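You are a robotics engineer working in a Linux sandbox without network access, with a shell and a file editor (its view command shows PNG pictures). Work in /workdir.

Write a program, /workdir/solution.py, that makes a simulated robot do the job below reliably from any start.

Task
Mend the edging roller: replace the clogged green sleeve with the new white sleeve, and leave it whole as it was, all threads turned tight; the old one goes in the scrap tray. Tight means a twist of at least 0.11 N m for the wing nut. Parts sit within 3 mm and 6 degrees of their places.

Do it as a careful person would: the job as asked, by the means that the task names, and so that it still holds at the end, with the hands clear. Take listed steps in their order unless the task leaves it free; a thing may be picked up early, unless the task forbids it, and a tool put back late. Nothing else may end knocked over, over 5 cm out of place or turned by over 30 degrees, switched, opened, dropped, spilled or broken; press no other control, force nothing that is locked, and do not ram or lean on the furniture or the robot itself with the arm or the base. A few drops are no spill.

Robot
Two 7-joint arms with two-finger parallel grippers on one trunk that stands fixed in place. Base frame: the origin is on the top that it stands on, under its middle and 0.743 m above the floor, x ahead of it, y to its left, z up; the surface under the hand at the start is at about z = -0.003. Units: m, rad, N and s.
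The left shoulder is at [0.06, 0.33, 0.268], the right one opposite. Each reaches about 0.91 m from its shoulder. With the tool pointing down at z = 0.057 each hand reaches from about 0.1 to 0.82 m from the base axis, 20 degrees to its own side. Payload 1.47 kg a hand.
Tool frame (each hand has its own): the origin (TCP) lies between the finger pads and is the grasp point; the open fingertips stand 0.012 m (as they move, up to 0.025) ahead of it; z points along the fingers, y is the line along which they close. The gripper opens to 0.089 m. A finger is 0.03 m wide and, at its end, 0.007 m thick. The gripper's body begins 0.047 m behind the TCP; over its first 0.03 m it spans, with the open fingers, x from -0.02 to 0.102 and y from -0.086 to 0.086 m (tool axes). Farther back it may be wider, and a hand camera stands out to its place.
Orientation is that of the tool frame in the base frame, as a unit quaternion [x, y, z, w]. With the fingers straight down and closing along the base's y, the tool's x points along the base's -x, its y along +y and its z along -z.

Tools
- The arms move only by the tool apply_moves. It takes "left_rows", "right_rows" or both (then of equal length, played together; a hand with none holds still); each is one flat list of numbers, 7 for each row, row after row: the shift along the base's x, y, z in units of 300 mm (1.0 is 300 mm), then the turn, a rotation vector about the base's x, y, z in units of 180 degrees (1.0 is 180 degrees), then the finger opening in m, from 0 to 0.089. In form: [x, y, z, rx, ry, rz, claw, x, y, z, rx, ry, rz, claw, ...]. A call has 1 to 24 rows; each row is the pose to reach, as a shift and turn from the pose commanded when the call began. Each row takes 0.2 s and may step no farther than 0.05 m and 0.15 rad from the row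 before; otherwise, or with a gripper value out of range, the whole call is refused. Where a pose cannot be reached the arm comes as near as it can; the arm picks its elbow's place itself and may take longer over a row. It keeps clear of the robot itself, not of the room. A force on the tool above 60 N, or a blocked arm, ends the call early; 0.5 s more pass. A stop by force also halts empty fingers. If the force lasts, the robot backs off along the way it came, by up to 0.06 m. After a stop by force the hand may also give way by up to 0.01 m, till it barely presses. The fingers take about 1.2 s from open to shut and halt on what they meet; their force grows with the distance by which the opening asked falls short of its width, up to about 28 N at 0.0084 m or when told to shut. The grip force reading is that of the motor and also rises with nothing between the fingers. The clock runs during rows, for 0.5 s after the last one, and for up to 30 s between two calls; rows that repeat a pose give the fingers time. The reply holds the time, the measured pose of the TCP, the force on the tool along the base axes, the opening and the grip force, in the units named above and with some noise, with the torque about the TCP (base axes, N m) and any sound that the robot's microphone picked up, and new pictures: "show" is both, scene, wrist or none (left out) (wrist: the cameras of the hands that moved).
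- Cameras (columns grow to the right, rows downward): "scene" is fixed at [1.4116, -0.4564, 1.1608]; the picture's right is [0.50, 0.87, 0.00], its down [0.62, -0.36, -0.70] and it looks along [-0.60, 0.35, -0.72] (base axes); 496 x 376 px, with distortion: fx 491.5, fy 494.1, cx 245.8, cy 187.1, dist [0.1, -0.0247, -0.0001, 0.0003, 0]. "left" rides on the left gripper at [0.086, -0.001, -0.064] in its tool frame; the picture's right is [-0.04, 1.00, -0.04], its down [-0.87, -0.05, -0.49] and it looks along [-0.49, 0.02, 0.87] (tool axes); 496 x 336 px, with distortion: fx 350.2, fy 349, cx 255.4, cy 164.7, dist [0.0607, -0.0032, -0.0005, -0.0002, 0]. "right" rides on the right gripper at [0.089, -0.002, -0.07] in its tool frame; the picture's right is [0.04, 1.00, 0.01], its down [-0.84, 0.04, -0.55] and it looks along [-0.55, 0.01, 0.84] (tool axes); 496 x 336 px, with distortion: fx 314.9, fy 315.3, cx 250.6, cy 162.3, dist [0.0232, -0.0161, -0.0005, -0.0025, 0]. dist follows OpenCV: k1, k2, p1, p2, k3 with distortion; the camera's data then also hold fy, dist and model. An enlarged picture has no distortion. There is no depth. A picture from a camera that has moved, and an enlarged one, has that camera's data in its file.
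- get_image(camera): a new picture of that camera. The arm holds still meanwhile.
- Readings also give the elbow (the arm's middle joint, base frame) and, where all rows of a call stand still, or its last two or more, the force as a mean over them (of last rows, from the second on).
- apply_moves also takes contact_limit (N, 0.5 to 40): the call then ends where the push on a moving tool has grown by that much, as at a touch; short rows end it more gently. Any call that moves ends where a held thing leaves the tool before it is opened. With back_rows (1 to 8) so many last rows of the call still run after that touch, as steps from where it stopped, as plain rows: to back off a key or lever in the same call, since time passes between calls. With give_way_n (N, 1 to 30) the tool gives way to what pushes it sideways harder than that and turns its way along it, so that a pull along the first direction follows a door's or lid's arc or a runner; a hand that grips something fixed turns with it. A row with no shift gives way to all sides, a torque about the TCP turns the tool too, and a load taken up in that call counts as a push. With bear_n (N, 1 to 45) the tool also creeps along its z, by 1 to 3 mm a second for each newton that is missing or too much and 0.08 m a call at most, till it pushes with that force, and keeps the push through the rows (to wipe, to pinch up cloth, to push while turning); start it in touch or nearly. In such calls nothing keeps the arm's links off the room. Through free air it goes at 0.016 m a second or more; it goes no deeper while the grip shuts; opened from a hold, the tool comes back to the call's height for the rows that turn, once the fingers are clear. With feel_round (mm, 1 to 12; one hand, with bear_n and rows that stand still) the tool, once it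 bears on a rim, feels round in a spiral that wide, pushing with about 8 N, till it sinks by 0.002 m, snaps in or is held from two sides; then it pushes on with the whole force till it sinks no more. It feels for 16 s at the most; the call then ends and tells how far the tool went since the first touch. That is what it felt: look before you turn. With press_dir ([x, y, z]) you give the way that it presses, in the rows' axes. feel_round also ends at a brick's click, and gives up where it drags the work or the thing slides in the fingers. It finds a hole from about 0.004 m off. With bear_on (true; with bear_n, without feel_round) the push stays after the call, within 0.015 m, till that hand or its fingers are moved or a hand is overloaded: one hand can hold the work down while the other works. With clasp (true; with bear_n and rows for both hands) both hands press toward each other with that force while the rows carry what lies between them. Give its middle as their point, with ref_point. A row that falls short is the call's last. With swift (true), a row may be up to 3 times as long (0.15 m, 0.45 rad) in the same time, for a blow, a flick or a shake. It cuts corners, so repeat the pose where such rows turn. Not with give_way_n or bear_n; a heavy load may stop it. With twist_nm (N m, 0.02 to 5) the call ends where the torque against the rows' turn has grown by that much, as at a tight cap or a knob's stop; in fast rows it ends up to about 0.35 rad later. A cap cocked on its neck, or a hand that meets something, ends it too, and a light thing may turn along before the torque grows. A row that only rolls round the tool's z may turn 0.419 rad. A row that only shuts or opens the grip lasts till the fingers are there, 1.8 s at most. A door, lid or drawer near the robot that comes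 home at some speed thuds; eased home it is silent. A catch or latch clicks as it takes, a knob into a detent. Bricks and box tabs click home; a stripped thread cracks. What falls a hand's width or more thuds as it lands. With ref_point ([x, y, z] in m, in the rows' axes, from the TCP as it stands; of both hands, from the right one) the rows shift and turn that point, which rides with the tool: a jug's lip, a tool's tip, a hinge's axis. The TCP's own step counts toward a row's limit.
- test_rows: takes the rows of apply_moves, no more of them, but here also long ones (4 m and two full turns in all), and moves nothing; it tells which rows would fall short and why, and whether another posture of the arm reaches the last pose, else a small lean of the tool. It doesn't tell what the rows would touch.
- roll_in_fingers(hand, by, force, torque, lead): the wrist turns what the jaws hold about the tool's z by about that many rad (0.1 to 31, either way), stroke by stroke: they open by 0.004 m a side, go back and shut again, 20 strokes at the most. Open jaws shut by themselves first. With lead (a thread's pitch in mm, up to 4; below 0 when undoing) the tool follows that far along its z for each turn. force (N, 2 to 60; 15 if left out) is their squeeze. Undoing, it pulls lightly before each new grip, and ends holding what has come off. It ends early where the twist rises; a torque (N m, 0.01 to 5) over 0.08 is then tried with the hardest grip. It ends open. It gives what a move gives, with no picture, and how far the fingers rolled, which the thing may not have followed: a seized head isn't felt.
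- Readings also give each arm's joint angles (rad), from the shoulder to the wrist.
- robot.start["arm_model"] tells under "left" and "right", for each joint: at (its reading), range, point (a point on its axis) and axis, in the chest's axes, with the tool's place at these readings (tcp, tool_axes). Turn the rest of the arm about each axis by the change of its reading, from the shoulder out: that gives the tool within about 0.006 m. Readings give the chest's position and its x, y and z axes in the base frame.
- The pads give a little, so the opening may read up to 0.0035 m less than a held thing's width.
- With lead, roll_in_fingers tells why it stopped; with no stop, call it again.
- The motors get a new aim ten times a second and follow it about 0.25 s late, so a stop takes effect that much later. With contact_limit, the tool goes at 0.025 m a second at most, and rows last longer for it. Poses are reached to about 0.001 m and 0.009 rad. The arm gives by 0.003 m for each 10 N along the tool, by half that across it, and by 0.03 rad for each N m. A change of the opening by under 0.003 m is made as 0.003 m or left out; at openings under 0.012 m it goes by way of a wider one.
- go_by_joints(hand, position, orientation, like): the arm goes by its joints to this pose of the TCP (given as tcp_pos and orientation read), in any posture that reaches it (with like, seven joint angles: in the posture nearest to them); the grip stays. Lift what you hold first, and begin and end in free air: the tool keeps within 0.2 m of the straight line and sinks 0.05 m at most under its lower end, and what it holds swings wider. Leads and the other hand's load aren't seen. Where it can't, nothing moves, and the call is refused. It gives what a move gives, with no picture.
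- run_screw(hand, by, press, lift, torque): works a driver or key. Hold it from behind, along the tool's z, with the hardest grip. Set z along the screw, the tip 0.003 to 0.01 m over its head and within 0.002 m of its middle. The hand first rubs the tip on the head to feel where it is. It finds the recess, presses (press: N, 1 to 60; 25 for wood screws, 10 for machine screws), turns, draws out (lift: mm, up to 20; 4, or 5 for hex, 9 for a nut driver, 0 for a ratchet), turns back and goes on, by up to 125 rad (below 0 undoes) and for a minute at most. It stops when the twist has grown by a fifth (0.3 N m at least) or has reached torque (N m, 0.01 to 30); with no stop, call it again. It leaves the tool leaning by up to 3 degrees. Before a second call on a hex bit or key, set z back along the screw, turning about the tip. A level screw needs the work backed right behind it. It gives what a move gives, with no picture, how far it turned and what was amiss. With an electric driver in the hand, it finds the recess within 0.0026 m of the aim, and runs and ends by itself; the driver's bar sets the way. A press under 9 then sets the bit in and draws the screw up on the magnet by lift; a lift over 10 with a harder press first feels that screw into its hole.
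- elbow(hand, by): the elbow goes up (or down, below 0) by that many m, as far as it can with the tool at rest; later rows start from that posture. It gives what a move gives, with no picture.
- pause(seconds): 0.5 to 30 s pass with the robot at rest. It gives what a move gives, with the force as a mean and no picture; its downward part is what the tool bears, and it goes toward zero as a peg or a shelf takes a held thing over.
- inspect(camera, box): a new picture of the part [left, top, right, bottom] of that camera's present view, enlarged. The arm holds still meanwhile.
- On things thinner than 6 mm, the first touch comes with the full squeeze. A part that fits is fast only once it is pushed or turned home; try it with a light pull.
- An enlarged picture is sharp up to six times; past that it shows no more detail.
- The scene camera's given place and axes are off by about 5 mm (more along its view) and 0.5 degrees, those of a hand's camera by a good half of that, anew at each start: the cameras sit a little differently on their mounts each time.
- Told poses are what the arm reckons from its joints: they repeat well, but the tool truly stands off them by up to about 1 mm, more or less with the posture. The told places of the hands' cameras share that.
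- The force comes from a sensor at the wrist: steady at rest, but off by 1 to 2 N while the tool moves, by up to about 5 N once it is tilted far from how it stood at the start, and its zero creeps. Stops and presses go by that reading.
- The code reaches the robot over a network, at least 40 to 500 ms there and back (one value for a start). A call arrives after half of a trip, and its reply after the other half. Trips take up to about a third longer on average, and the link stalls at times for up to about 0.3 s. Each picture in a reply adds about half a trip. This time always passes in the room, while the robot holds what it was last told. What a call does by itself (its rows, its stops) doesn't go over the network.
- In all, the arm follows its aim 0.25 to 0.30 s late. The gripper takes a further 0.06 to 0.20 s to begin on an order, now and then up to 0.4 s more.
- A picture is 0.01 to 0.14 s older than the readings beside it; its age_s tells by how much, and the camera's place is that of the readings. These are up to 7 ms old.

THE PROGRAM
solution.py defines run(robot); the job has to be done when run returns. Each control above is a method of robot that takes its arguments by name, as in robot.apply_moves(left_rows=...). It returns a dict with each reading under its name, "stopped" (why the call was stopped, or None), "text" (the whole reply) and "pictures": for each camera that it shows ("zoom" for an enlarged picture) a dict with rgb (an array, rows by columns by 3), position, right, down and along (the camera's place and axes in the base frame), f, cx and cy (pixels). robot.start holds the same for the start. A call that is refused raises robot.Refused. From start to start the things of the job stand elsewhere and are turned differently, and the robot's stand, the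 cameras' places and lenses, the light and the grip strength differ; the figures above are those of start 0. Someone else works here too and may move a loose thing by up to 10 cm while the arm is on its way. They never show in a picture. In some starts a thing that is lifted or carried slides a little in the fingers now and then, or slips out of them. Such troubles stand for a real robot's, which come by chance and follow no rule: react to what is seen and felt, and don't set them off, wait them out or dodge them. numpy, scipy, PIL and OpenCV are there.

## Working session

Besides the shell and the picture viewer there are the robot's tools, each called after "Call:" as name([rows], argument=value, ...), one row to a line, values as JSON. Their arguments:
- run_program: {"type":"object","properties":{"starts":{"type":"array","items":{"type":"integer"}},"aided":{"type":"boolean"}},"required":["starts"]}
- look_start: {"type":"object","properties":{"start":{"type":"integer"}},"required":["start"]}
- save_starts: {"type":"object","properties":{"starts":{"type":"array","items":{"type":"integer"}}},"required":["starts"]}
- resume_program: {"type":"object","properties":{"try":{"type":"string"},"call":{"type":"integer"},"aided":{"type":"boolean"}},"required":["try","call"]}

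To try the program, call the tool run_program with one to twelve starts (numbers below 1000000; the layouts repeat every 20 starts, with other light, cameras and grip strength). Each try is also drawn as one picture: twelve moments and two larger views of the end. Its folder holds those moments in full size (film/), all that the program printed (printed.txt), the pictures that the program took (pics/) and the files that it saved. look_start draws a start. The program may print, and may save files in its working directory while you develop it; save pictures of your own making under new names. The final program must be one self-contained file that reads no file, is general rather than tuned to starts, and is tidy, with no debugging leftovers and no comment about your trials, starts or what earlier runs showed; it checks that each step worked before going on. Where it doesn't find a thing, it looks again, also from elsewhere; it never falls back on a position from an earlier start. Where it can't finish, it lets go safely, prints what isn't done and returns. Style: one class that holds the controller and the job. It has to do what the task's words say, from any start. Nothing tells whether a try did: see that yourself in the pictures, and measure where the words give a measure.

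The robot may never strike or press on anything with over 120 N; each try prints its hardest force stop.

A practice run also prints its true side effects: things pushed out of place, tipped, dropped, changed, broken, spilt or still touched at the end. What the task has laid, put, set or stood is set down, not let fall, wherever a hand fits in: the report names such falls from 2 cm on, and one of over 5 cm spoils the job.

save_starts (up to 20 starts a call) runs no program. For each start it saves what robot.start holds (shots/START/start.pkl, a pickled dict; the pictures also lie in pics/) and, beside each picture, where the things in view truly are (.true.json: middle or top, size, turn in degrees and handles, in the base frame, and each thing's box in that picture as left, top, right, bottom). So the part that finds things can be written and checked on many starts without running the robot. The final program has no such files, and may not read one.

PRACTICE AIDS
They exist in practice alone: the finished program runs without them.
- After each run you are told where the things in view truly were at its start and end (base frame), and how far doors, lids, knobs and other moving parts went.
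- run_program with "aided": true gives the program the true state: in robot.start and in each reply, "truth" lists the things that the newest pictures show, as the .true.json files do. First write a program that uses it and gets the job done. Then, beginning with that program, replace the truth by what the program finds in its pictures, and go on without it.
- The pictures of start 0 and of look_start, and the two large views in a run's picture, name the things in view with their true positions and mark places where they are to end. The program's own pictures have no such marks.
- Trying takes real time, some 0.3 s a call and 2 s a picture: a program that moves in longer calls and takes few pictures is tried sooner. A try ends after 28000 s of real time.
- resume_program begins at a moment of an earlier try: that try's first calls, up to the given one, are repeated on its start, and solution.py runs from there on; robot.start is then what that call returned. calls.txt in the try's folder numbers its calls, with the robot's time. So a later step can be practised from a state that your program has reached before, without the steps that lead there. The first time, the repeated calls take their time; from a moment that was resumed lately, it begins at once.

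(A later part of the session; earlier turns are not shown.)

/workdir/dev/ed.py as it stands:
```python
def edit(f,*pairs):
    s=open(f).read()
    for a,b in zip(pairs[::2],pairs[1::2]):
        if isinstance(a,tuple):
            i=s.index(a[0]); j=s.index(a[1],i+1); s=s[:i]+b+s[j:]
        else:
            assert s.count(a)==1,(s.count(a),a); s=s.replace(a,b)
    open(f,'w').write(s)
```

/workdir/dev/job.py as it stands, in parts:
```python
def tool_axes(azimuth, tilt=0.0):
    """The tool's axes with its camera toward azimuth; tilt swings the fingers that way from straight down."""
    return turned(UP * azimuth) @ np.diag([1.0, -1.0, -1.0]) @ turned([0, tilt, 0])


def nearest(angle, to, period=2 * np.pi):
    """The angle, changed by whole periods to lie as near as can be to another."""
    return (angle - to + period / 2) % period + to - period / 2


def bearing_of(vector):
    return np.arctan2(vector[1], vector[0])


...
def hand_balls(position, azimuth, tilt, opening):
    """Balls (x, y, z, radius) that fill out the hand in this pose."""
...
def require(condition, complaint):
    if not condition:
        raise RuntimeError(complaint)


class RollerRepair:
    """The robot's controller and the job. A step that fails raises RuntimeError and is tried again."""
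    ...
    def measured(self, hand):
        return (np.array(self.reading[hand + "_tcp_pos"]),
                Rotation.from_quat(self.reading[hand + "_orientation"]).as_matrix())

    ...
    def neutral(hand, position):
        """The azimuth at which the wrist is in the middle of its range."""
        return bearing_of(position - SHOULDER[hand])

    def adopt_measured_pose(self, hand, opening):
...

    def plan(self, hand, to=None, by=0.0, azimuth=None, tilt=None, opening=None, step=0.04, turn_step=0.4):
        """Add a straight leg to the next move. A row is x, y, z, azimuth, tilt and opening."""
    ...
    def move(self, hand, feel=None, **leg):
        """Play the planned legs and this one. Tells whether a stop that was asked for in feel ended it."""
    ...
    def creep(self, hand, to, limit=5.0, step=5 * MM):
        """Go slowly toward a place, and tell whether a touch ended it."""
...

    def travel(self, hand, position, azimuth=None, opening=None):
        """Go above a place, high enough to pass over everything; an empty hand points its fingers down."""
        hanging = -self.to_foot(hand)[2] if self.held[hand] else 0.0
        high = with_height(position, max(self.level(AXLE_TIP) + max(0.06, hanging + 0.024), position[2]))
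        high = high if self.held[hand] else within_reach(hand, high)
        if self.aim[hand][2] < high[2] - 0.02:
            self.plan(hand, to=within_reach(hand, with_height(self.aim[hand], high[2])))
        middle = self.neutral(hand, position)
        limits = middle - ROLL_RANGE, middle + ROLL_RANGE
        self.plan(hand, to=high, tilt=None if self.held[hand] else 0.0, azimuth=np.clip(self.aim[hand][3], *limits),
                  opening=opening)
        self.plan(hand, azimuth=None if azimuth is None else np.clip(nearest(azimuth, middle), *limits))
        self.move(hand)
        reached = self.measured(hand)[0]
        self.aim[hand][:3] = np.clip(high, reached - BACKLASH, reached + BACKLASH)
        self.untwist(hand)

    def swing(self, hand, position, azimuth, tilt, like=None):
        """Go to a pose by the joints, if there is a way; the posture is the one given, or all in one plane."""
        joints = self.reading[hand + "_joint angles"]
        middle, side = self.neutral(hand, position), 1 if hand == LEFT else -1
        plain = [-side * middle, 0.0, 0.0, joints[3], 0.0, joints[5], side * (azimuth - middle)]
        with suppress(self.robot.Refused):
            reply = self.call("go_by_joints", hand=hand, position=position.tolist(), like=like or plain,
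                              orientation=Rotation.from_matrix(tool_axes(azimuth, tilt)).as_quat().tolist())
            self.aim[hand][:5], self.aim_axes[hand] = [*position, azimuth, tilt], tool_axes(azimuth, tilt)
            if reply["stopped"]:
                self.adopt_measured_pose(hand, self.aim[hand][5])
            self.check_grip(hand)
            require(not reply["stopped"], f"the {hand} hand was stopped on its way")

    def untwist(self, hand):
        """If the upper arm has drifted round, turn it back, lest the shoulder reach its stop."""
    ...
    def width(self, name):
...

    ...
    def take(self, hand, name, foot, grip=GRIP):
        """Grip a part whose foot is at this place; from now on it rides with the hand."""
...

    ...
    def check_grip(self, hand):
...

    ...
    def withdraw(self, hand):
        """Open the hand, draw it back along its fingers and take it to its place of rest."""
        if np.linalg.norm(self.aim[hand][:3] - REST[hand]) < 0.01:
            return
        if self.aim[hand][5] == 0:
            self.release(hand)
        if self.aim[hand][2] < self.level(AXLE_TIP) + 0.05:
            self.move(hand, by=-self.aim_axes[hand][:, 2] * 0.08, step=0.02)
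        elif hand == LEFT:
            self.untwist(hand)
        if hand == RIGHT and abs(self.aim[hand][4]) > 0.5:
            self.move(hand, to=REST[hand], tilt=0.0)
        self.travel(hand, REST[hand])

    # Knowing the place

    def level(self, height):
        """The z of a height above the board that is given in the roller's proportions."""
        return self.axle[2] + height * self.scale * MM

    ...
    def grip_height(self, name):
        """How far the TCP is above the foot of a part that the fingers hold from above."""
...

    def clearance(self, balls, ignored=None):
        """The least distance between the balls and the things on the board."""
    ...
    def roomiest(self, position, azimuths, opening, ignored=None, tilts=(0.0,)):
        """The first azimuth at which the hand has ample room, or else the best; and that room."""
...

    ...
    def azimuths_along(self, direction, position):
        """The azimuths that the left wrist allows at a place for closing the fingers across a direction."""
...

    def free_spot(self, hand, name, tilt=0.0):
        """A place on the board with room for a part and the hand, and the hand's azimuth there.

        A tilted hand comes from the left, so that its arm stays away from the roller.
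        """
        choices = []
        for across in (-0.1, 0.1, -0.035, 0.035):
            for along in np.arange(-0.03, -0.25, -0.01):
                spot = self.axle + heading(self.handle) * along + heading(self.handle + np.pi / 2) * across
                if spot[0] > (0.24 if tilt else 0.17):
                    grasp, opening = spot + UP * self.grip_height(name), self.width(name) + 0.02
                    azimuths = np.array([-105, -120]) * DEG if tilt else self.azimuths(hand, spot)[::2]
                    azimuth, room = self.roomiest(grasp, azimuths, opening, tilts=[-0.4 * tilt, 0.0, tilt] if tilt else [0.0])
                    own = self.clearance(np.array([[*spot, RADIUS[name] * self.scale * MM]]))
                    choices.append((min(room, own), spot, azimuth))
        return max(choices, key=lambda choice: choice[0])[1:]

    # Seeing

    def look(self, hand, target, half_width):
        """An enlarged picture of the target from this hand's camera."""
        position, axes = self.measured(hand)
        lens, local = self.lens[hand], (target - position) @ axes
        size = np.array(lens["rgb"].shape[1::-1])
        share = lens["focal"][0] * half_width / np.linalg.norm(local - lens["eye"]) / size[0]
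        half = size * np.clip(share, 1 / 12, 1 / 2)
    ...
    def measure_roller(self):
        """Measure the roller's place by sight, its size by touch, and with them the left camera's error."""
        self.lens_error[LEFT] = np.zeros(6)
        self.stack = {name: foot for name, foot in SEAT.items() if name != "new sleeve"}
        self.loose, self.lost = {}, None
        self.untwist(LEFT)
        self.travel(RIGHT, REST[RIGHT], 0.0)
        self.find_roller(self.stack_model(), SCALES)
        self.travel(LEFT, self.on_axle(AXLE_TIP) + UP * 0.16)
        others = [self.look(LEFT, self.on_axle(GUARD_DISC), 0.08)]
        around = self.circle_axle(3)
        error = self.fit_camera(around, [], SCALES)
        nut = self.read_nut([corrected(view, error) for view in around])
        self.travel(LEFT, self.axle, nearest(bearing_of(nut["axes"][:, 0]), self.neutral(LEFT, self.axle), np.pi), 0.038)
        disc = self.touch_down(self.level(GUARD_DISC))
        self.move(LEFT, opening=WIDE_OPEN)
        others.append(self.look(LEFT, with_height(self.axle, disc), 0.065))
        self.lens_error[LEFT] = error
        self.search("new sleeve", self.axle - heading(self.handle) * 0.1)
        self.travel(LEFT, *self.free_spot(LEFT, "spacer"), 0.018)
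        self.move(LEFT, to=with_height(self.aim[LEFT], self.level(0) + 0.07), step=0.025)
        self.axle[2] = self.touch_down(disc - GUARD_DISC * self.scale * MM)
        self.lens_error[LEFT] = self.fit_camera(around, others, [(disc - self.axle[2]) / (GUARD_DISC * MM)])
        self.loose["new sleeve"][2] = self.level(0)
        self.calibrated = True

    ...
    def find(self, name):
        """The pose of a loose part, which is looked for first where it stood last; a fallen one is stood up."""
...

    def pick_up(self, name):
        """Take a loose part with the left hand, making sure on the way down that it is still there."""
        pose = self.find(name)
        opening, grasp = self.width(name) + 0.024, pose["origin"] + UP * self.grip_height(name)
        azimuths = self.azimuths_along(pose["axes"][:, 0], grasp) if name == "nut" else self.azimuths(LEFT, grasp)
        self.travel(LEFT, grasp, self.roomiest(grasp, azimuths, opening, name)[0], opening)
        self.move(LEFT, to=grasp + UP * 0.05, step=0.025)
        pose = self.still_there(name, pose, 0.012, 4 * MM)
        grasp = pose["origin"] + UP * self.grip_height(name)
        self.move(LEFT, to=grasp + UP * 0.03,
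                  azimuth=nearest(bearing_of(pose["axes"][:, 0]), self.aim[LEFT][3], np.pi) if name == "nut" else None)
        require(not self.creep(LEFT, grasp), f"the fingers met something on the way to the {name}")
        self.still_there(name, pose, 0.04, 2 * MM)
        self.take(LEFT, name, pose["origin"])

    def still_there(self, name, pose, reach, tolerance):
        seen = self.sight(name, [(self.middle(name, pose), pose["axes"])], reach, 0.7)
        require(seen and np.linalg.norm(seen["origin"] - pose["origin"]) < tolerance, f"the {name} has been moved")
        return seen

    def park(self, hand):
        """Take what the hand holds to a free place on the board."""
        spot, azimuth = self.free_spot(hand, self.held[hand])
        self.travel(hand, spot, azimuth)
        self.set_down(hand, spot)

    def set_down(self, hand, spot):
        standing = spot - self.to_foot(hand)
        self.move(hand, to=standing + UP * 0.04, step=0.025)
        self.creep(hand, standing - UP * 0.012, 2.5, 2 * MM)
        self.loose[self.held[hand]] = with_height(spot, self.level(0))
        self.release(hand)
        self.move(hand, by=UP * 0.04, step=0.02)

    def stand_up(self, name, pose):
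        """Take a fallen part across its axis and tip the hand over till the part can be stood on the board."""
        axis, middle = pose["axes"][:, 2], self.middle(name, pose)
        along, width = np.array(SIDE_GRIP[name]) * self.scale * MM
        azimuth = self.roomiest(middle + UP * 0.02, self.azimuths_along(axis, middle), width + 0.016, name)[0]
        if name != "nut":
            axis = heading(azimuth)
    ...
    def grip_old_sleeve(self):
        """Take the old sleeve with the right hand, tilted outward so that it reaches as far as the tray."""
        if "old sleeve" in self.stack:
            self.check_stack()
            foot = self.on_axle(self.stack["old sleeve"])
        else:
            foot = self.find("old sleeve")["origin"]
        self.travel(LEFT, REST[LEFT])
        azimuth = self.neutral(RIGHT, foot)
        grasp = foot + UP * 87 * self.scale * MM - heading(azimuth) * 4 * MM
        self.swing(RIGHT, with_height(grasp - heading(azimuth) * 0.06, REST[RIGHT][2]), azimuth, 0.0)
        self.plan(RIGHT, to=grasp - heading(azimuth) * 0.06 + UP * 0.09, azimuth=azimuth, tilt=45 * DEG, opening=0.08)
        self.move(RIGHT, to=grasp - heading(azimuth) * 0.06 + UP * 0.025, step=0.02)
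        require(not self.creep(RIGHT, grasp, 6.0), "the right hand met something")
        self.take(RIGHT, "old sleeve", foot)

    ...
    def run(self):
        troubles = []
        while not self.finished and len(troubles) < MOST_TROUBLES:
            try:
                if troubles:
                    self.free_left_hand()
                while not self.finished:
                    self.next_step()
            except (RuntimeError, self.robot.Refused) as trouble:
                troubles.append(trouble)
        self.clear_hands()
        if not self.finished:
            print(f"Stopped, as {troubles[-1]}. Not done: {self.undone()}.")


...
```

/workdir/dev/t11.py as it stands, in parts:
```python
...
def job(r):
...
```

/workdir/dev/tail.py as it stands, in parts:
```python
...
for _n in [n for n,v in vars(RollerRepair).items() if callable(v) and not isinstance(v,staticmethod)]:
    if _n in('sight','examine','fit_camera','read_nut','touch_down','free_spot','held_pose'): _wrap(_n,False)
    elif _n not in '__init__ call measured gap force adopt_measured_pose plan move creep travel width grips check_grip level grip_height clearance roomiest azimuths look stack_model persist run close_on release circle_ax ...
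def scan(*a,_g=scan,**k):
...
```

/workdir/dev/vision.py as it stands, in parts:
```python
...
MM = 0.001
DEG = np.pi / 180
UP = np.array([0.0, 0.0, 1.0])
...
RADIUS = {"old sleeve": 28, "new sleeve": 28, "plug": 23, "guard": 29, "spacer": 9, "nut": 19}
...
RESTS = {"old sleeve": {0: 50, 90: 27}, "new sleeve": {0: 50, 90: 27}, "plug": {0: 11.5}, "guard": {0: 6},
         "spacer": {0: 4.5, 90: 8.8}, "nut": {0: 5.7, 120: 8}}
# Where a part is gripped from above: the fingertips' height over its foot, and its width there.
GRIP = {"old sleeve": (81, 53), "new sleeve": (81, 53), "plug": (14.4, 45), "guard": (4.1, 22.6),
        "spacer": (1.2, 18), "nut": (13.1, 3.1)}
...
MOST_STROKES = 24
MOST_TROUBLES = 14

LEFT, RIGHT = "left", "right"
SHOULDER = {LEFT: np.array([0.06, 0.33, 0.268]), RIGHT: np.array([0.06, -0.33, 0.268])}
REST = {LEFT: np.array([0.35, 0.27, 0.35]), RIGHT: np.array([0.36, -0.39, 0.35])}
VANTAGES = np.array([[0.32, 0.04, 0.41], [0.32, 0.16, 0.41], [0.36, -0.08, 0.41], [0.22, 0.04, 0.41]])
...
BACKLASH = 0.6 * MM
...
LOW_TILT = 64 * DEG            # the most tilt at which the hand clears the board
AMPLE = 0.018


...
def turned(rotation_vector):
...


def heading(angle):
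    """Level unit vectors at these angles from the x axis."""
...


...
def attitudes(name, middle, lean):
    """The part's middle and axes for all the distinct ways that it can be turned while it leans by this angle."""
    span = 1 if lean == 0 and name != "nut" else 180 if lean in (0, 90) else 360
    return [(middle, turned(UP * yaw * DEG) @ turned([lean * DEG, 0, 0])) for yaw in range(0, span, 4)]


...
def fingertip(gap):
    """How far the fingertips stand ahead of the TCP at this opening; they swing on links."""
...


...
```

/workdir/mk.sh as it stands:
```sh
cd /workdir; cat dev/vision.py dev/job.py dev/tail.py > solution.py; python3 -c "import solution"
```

View /workdir/runs/021_start151/film.png

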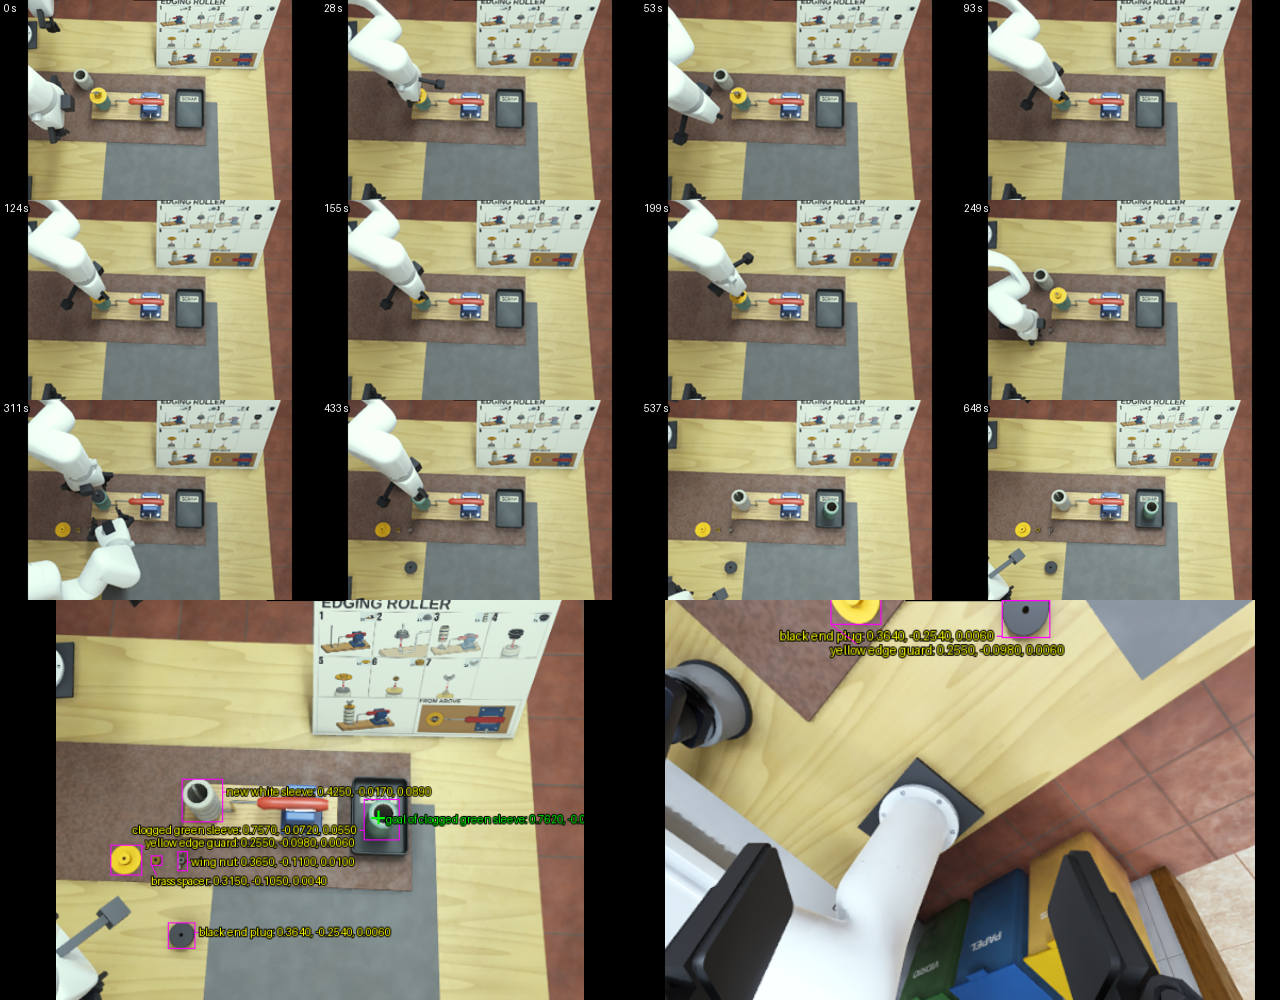

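```bash
cd /workdir && python3 - <<'E'
import sys; sys.path.insert(0,'dev')
from ed import edit
edit('dev/vision.py',
'"nut": {0: 5.7, 120: 8}}','"nut": {0: 5.7, 120: 8, 180: 14.9}}',
'180 if lean in (0, 90) else 360','180 if lean % 90 == 0 else 360',
'MOST_TROUBLES = 14\n','MOST_TROUBLES, MOST_REPEATS = 14, 4\n',
'RIGHT: np.array([0.36, -0.39, 0.35])}','RIGHT: np.array([0.34, -0.52, 0.35])}',
'AMPLE = 0.018\n','LEAN = -15 * DEG               # the tilt at which the hand gets at a part close beside the roller\nENOUGH, AMPLE = 0.005, 0.018   # room round the hand\n')
edit('dev/job.py',
'''        reached = self.measured(hand)[0]
        self.aim[hand][:3] = np.clip(high, reached - BACKLASH, reached + BACKLASH)
''','''        reached, axes = self.measured(hand)
        self.aim[hand][:3] = np.clip(high, reached - BACKLASH, reached + BACKLASH)
        if not np.allclose(axes, self.aim_axes[hand], atol=0.015):
            self.aim_axes[hand] = axes
''',
'''            if reply["stopped"]:
                self.adopt_measured_pose(hand, self.aim[hand][5])
            self.check_grip(hand)
            require(not reply["stopped"], f"the {hand} hand was stopped on its way")
''','''            arrived = not reply["stopped"] and np.linalg.norm(self.measured(hand)[0] - position) < 0.015
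            if not arrived:
                self.adopt_measured_pose(hand, self.aim[hand][5])
            self.check_grip(hand)
            require(arrived, f"the {hand} hand was stopped on its way")
''',
'''        elif hand == LEFT:
            self.untwist(hand)
        if hand == RIGHT and abs(self.aim[hand][4]) > 0.5:
            self.move(hand, to=REST[hand], tilt=0.0)
        self.travel(hand, REST[hand])
''','''        elif hand == LEFT:
            with suppress(RuntimeError):
                self.untwist(hand)
        if hand == RIGHT and abs(self.aim[hand][4]) > 0.5:
            self.move(hand, to=REST[hand], tilt=0.0)
        self.rest(hand)

    def rest(self, hand):
        """Take the hand aside, with its camera out of the other arm's way."""
        self.travel(hand, REST[hand], self.neutral(hand, REST[hand]))
''',
'''        self.travel(RIGHT, REST[RIGHT], 0.0)
''','''        self.rest(RIGHT)
''',
'''        self.travel(LEFT, REST[LEFT])
''','''        self.rest(LEFT)
''',
('    def free_spot(','    # Seeing'),
'''    def free_spot(self, hand, name, tipped=0.0):
        """A place on the board with room for a part and the hand, and the hand's azimuth there.

        A hand that is to be tipped over comes from the left, so that its arm stays away from the roller.
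        """
        tilts = [-0.4 * tipped, 0.0, tipped] if tipped else [self.aim[hand][4]]
        choices = []
        for across, along in product((-0.1, 0.1, -0.035, 0.035), np.arange(-0.03, -0.25, -0.01)):
            spot = self.axle + heading(self.handle) * along + heading(self.handle + np.pi / 2) * across
            if spot[0] > (0.24 if tipped else 0.17):
                grasp, opening = spot + UP * self.grip_height(name), self.width(name) + 0.02
                azimuths = np.array([-105, -120]) * DEG if tipped else self.azimuths(hand, spot)[::2]
                azimuth, room = self.roomiest(grasp, azimuths, opening, tilts=tilts)
                own = self.clearance(np.array([[*spot, RADIUS[name] * self.scale * MM]]))
                choices.append((min(room, own), spot, azimuth))
        return max(choices, key=lambda choice: choice[0])[1:]

''',
('    def pick_up(','    def still_there('),
'''    def pick_up(self, name):
        """Take a loose part from straight above; where there is no room for that, first move it into the open."""
        if self.take_loose(name, [0.0, LEAN]):
            self.park(LEFT)
            self.take_loose(name, [0.0])

    def take_loose(self, name, tilts):
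        """Take a part with the left hand, making sure on the way down that it is still there. Tells the tilt used."""
        pose = self.find(name)
        azimuth, tilt, opening = self.best_grasp(name, pose, tilts)
        offset = self.grasp_offset(name, azimuth, tilt)
        self.travel(LEFT, pose["origin"] + offset, azimuth, opening)
        self.plan(LEFT, tilt=tilt)
        self.move(LEFT, to=pose["origin"] + offset + UP * 0.05, step=0.025)
        pose = self.still_there(name, pose, 0.012, 4 * MM)
        if name == "nut" and not tilt:
            azimuth = nearest(bearing_of(pose["axes"][:, 0]), azimuth, np.pi)
        self.move(LEFT, to=pose["origin"] + offset + UP * 0.03, azimuth=azimuth)
        require(not self.creep(LEFT, pose["origin"] + offset), f"the fingers met something on the way to the {name}")
        self.still_there(name, pose, 0.04, 2 * MM)
        self.take(LEFT, name, pose["origin"])
        return tilt

    def grasp_offset(self, name, azimuth, tilt):
        """The way from a part's foot to the TCP; a tilted hand has its fingers' lower corners at the usual height."""
        height = GRIP[name][0] * self.scale * MM + 0.015 * abs(np.tan(tilt))
        return UP * height - tool_axes(azimuth, tilt)[:, 2] * fingertip(self.width(name))

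    def best_grasp(self, name, pose, tilts):
        """The azimuth, tilt and opening that leave the left hand enough room, or else the most."""
        foot, grasps = pose["origin"], []
        for tilt in tilts:
            azimuths, opening = self.azimuths(LEFT, foot), self.width(name) + 0.024
            if name == "nut":
                skews, opening = ((0, -20, 20, -40, 40), 0.036) if tilt else ((0,), opening)
                azimuths = [azimuth for skew in skews
                            for azimuth in self.azimuths_along(turned(UP * skew * DEG) @ pose["axes"][:, 0], foot)]
            for azimuth in azimuths:
                balls = hand_balls(foot + self.grasp_offset(name, azimuth, tilt), azimuth, tilt, opening)
                body, whole = self.clearance(balls[balls[:, 3] > 0.01], name), self.clearance(balls, name)
                grasps.append(((min(body, ENOUGH), not tilt, min(whole, AMPLE)), azimuth, tilt, opening))
        return max(grasps, key=lambda grasp: grasp[0])[1:]

''',
'''        while not self.finished and len(troubles) < MOST_TROUBLES:
''','''        while not self.finished:
''',
'''                troubles.append(trouble)
''','''                troubles.append(str(trouble))
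                if len(troubles) >= MOST_TROUBLES or troubles.count(str(trouble)) >= MOST_REPEATS:
                    break
''')
edit('dev/tail.py',"'free_spot','held_pose'","'free_spot','best_grasp'",'sight_resting note_resting','sight_resting grasp_offset rest note_resting')
E
./mk.sh && cat > tmp/a.py <<'E'
import sys; sys.path.insert(0,'.')
exec(open('dev/vision.py').read()+open('dev/job.py').read())
j=RollerRepair.__new__(RollerRepair); j.scale=1.05; j.axle=np.array([.424,.044,0.]); j.handle=0.; j.loose={}; j.aim={LEFT:np.r_[0,0,0,-2.2,0,.089]}
for name,pts in (('spacer',[(-68,0),(-76,0),(-90,0),(0,-75),(0,75),(60,-75),(120,-75),(-30,-100)]),('nut',[(-70,0),(-80,0),(0,-75),(0,85),(70,-80),(-30,-100)]),('guard',[(-90,0),(0,-96),(70,-96)]),('plug',[(-84,0),(0,90)]),('new sleeve',[(-90,0),(0,95),(70,95)])):
  for u,v in pts:
    o=[]
    for yaw in ((0,45,90,135) if name=='nut' else (0,)):
        pose=dict(origin=j.axle+np.array([u,v,0])*MM,axes=turned(UP*yaw*DEG)); a,t,op=j.best_grasp(name,pose,[0.,LEAN])
        b=hand_balls(pose['origin']+j.grasp_offset(name,a,t),a,t,op); o.append('az%4.0f t%3.0f body%3.0f all%3.0f'%(a/DEG,t/DEG,j.clearance(b[b[:,3]>.01])*1e3,j.clearance(b)*1e3))
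    print(name,u,v,' | '.join(o))
E
python3 tmp/a.py
```

```text
spacer -68 0 az-179 t-15 body 14 all-11
spacer -76 0 az-179 t-15 body 14 all -2
spacer -90 0 az-181 t-15 body 17 all 12
spacer 0 -75 az -86 t-15 body 14 all -8
spacer 0 75 az  94 t-15 body 14 all -8
spacer 60 -75 az -82 t  0 body  7 all -9
spacer 120 -75 az -99 t-15 body  7 all -5
spacer -30 -100 az-101 t  0 body 15 all 15
nut -70 0 az-180 t-15 body 23 all  1 | az-175 t-15 body 23 all  1 | az-130 t-15 body  0 all -3 | az-185 t-15 body 23 all  1
nut -80 0 az-180 t-15 body 26 all  2 | az-175 t-15 body 26 all  1 | az-130 t-15 body  9 all -1 | az-185 t-15 body 26 all  1
nut 0 -75 az-140 t-15 body  5 all -3 | az -95 t-15 body 26 all  1 | az -90 t-15 body 26 all  1 | az -85 t-15 body 26 all  1
nut 0 85 az  40 t-15 body 13 all  0 | az  85 t-15 body 26 all  2 | az  90 t-15 body 26 all  4 | az  95 t-15 body 26 all  2
nut 70 -80 az -40 t-15 body  1 all  1 | az-115 t-15 body 19 all  1 | az -90 t  0 body 11 all -1 | az -85 t-15 body 26 all  3
nut -30 -100 az-140 t-15 body 26 all  6 | az-135 t  0 body 17 all  7 | az -90 t  0 body 18 all 17 | az -85 t-15 body 26 all 19
guard -90 0 az-181 t-15 body 17 all 11
guard 0 -96 az -88 t  0 body 10 all 10
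guard 70 -96 az -93 t  0 body 15 all 14
plug -84 0 az-180 t-15 body 26 all  6
plug 0 90 az  86 t-15 body 26 all  8
new sleeve -90 0 az-139 t-15 body 24 all 24
new sleeve 0 95 az  66 t  0 body  9 all  9
new sleeve 70 95 az  80 t  0 body 20 all 20
```

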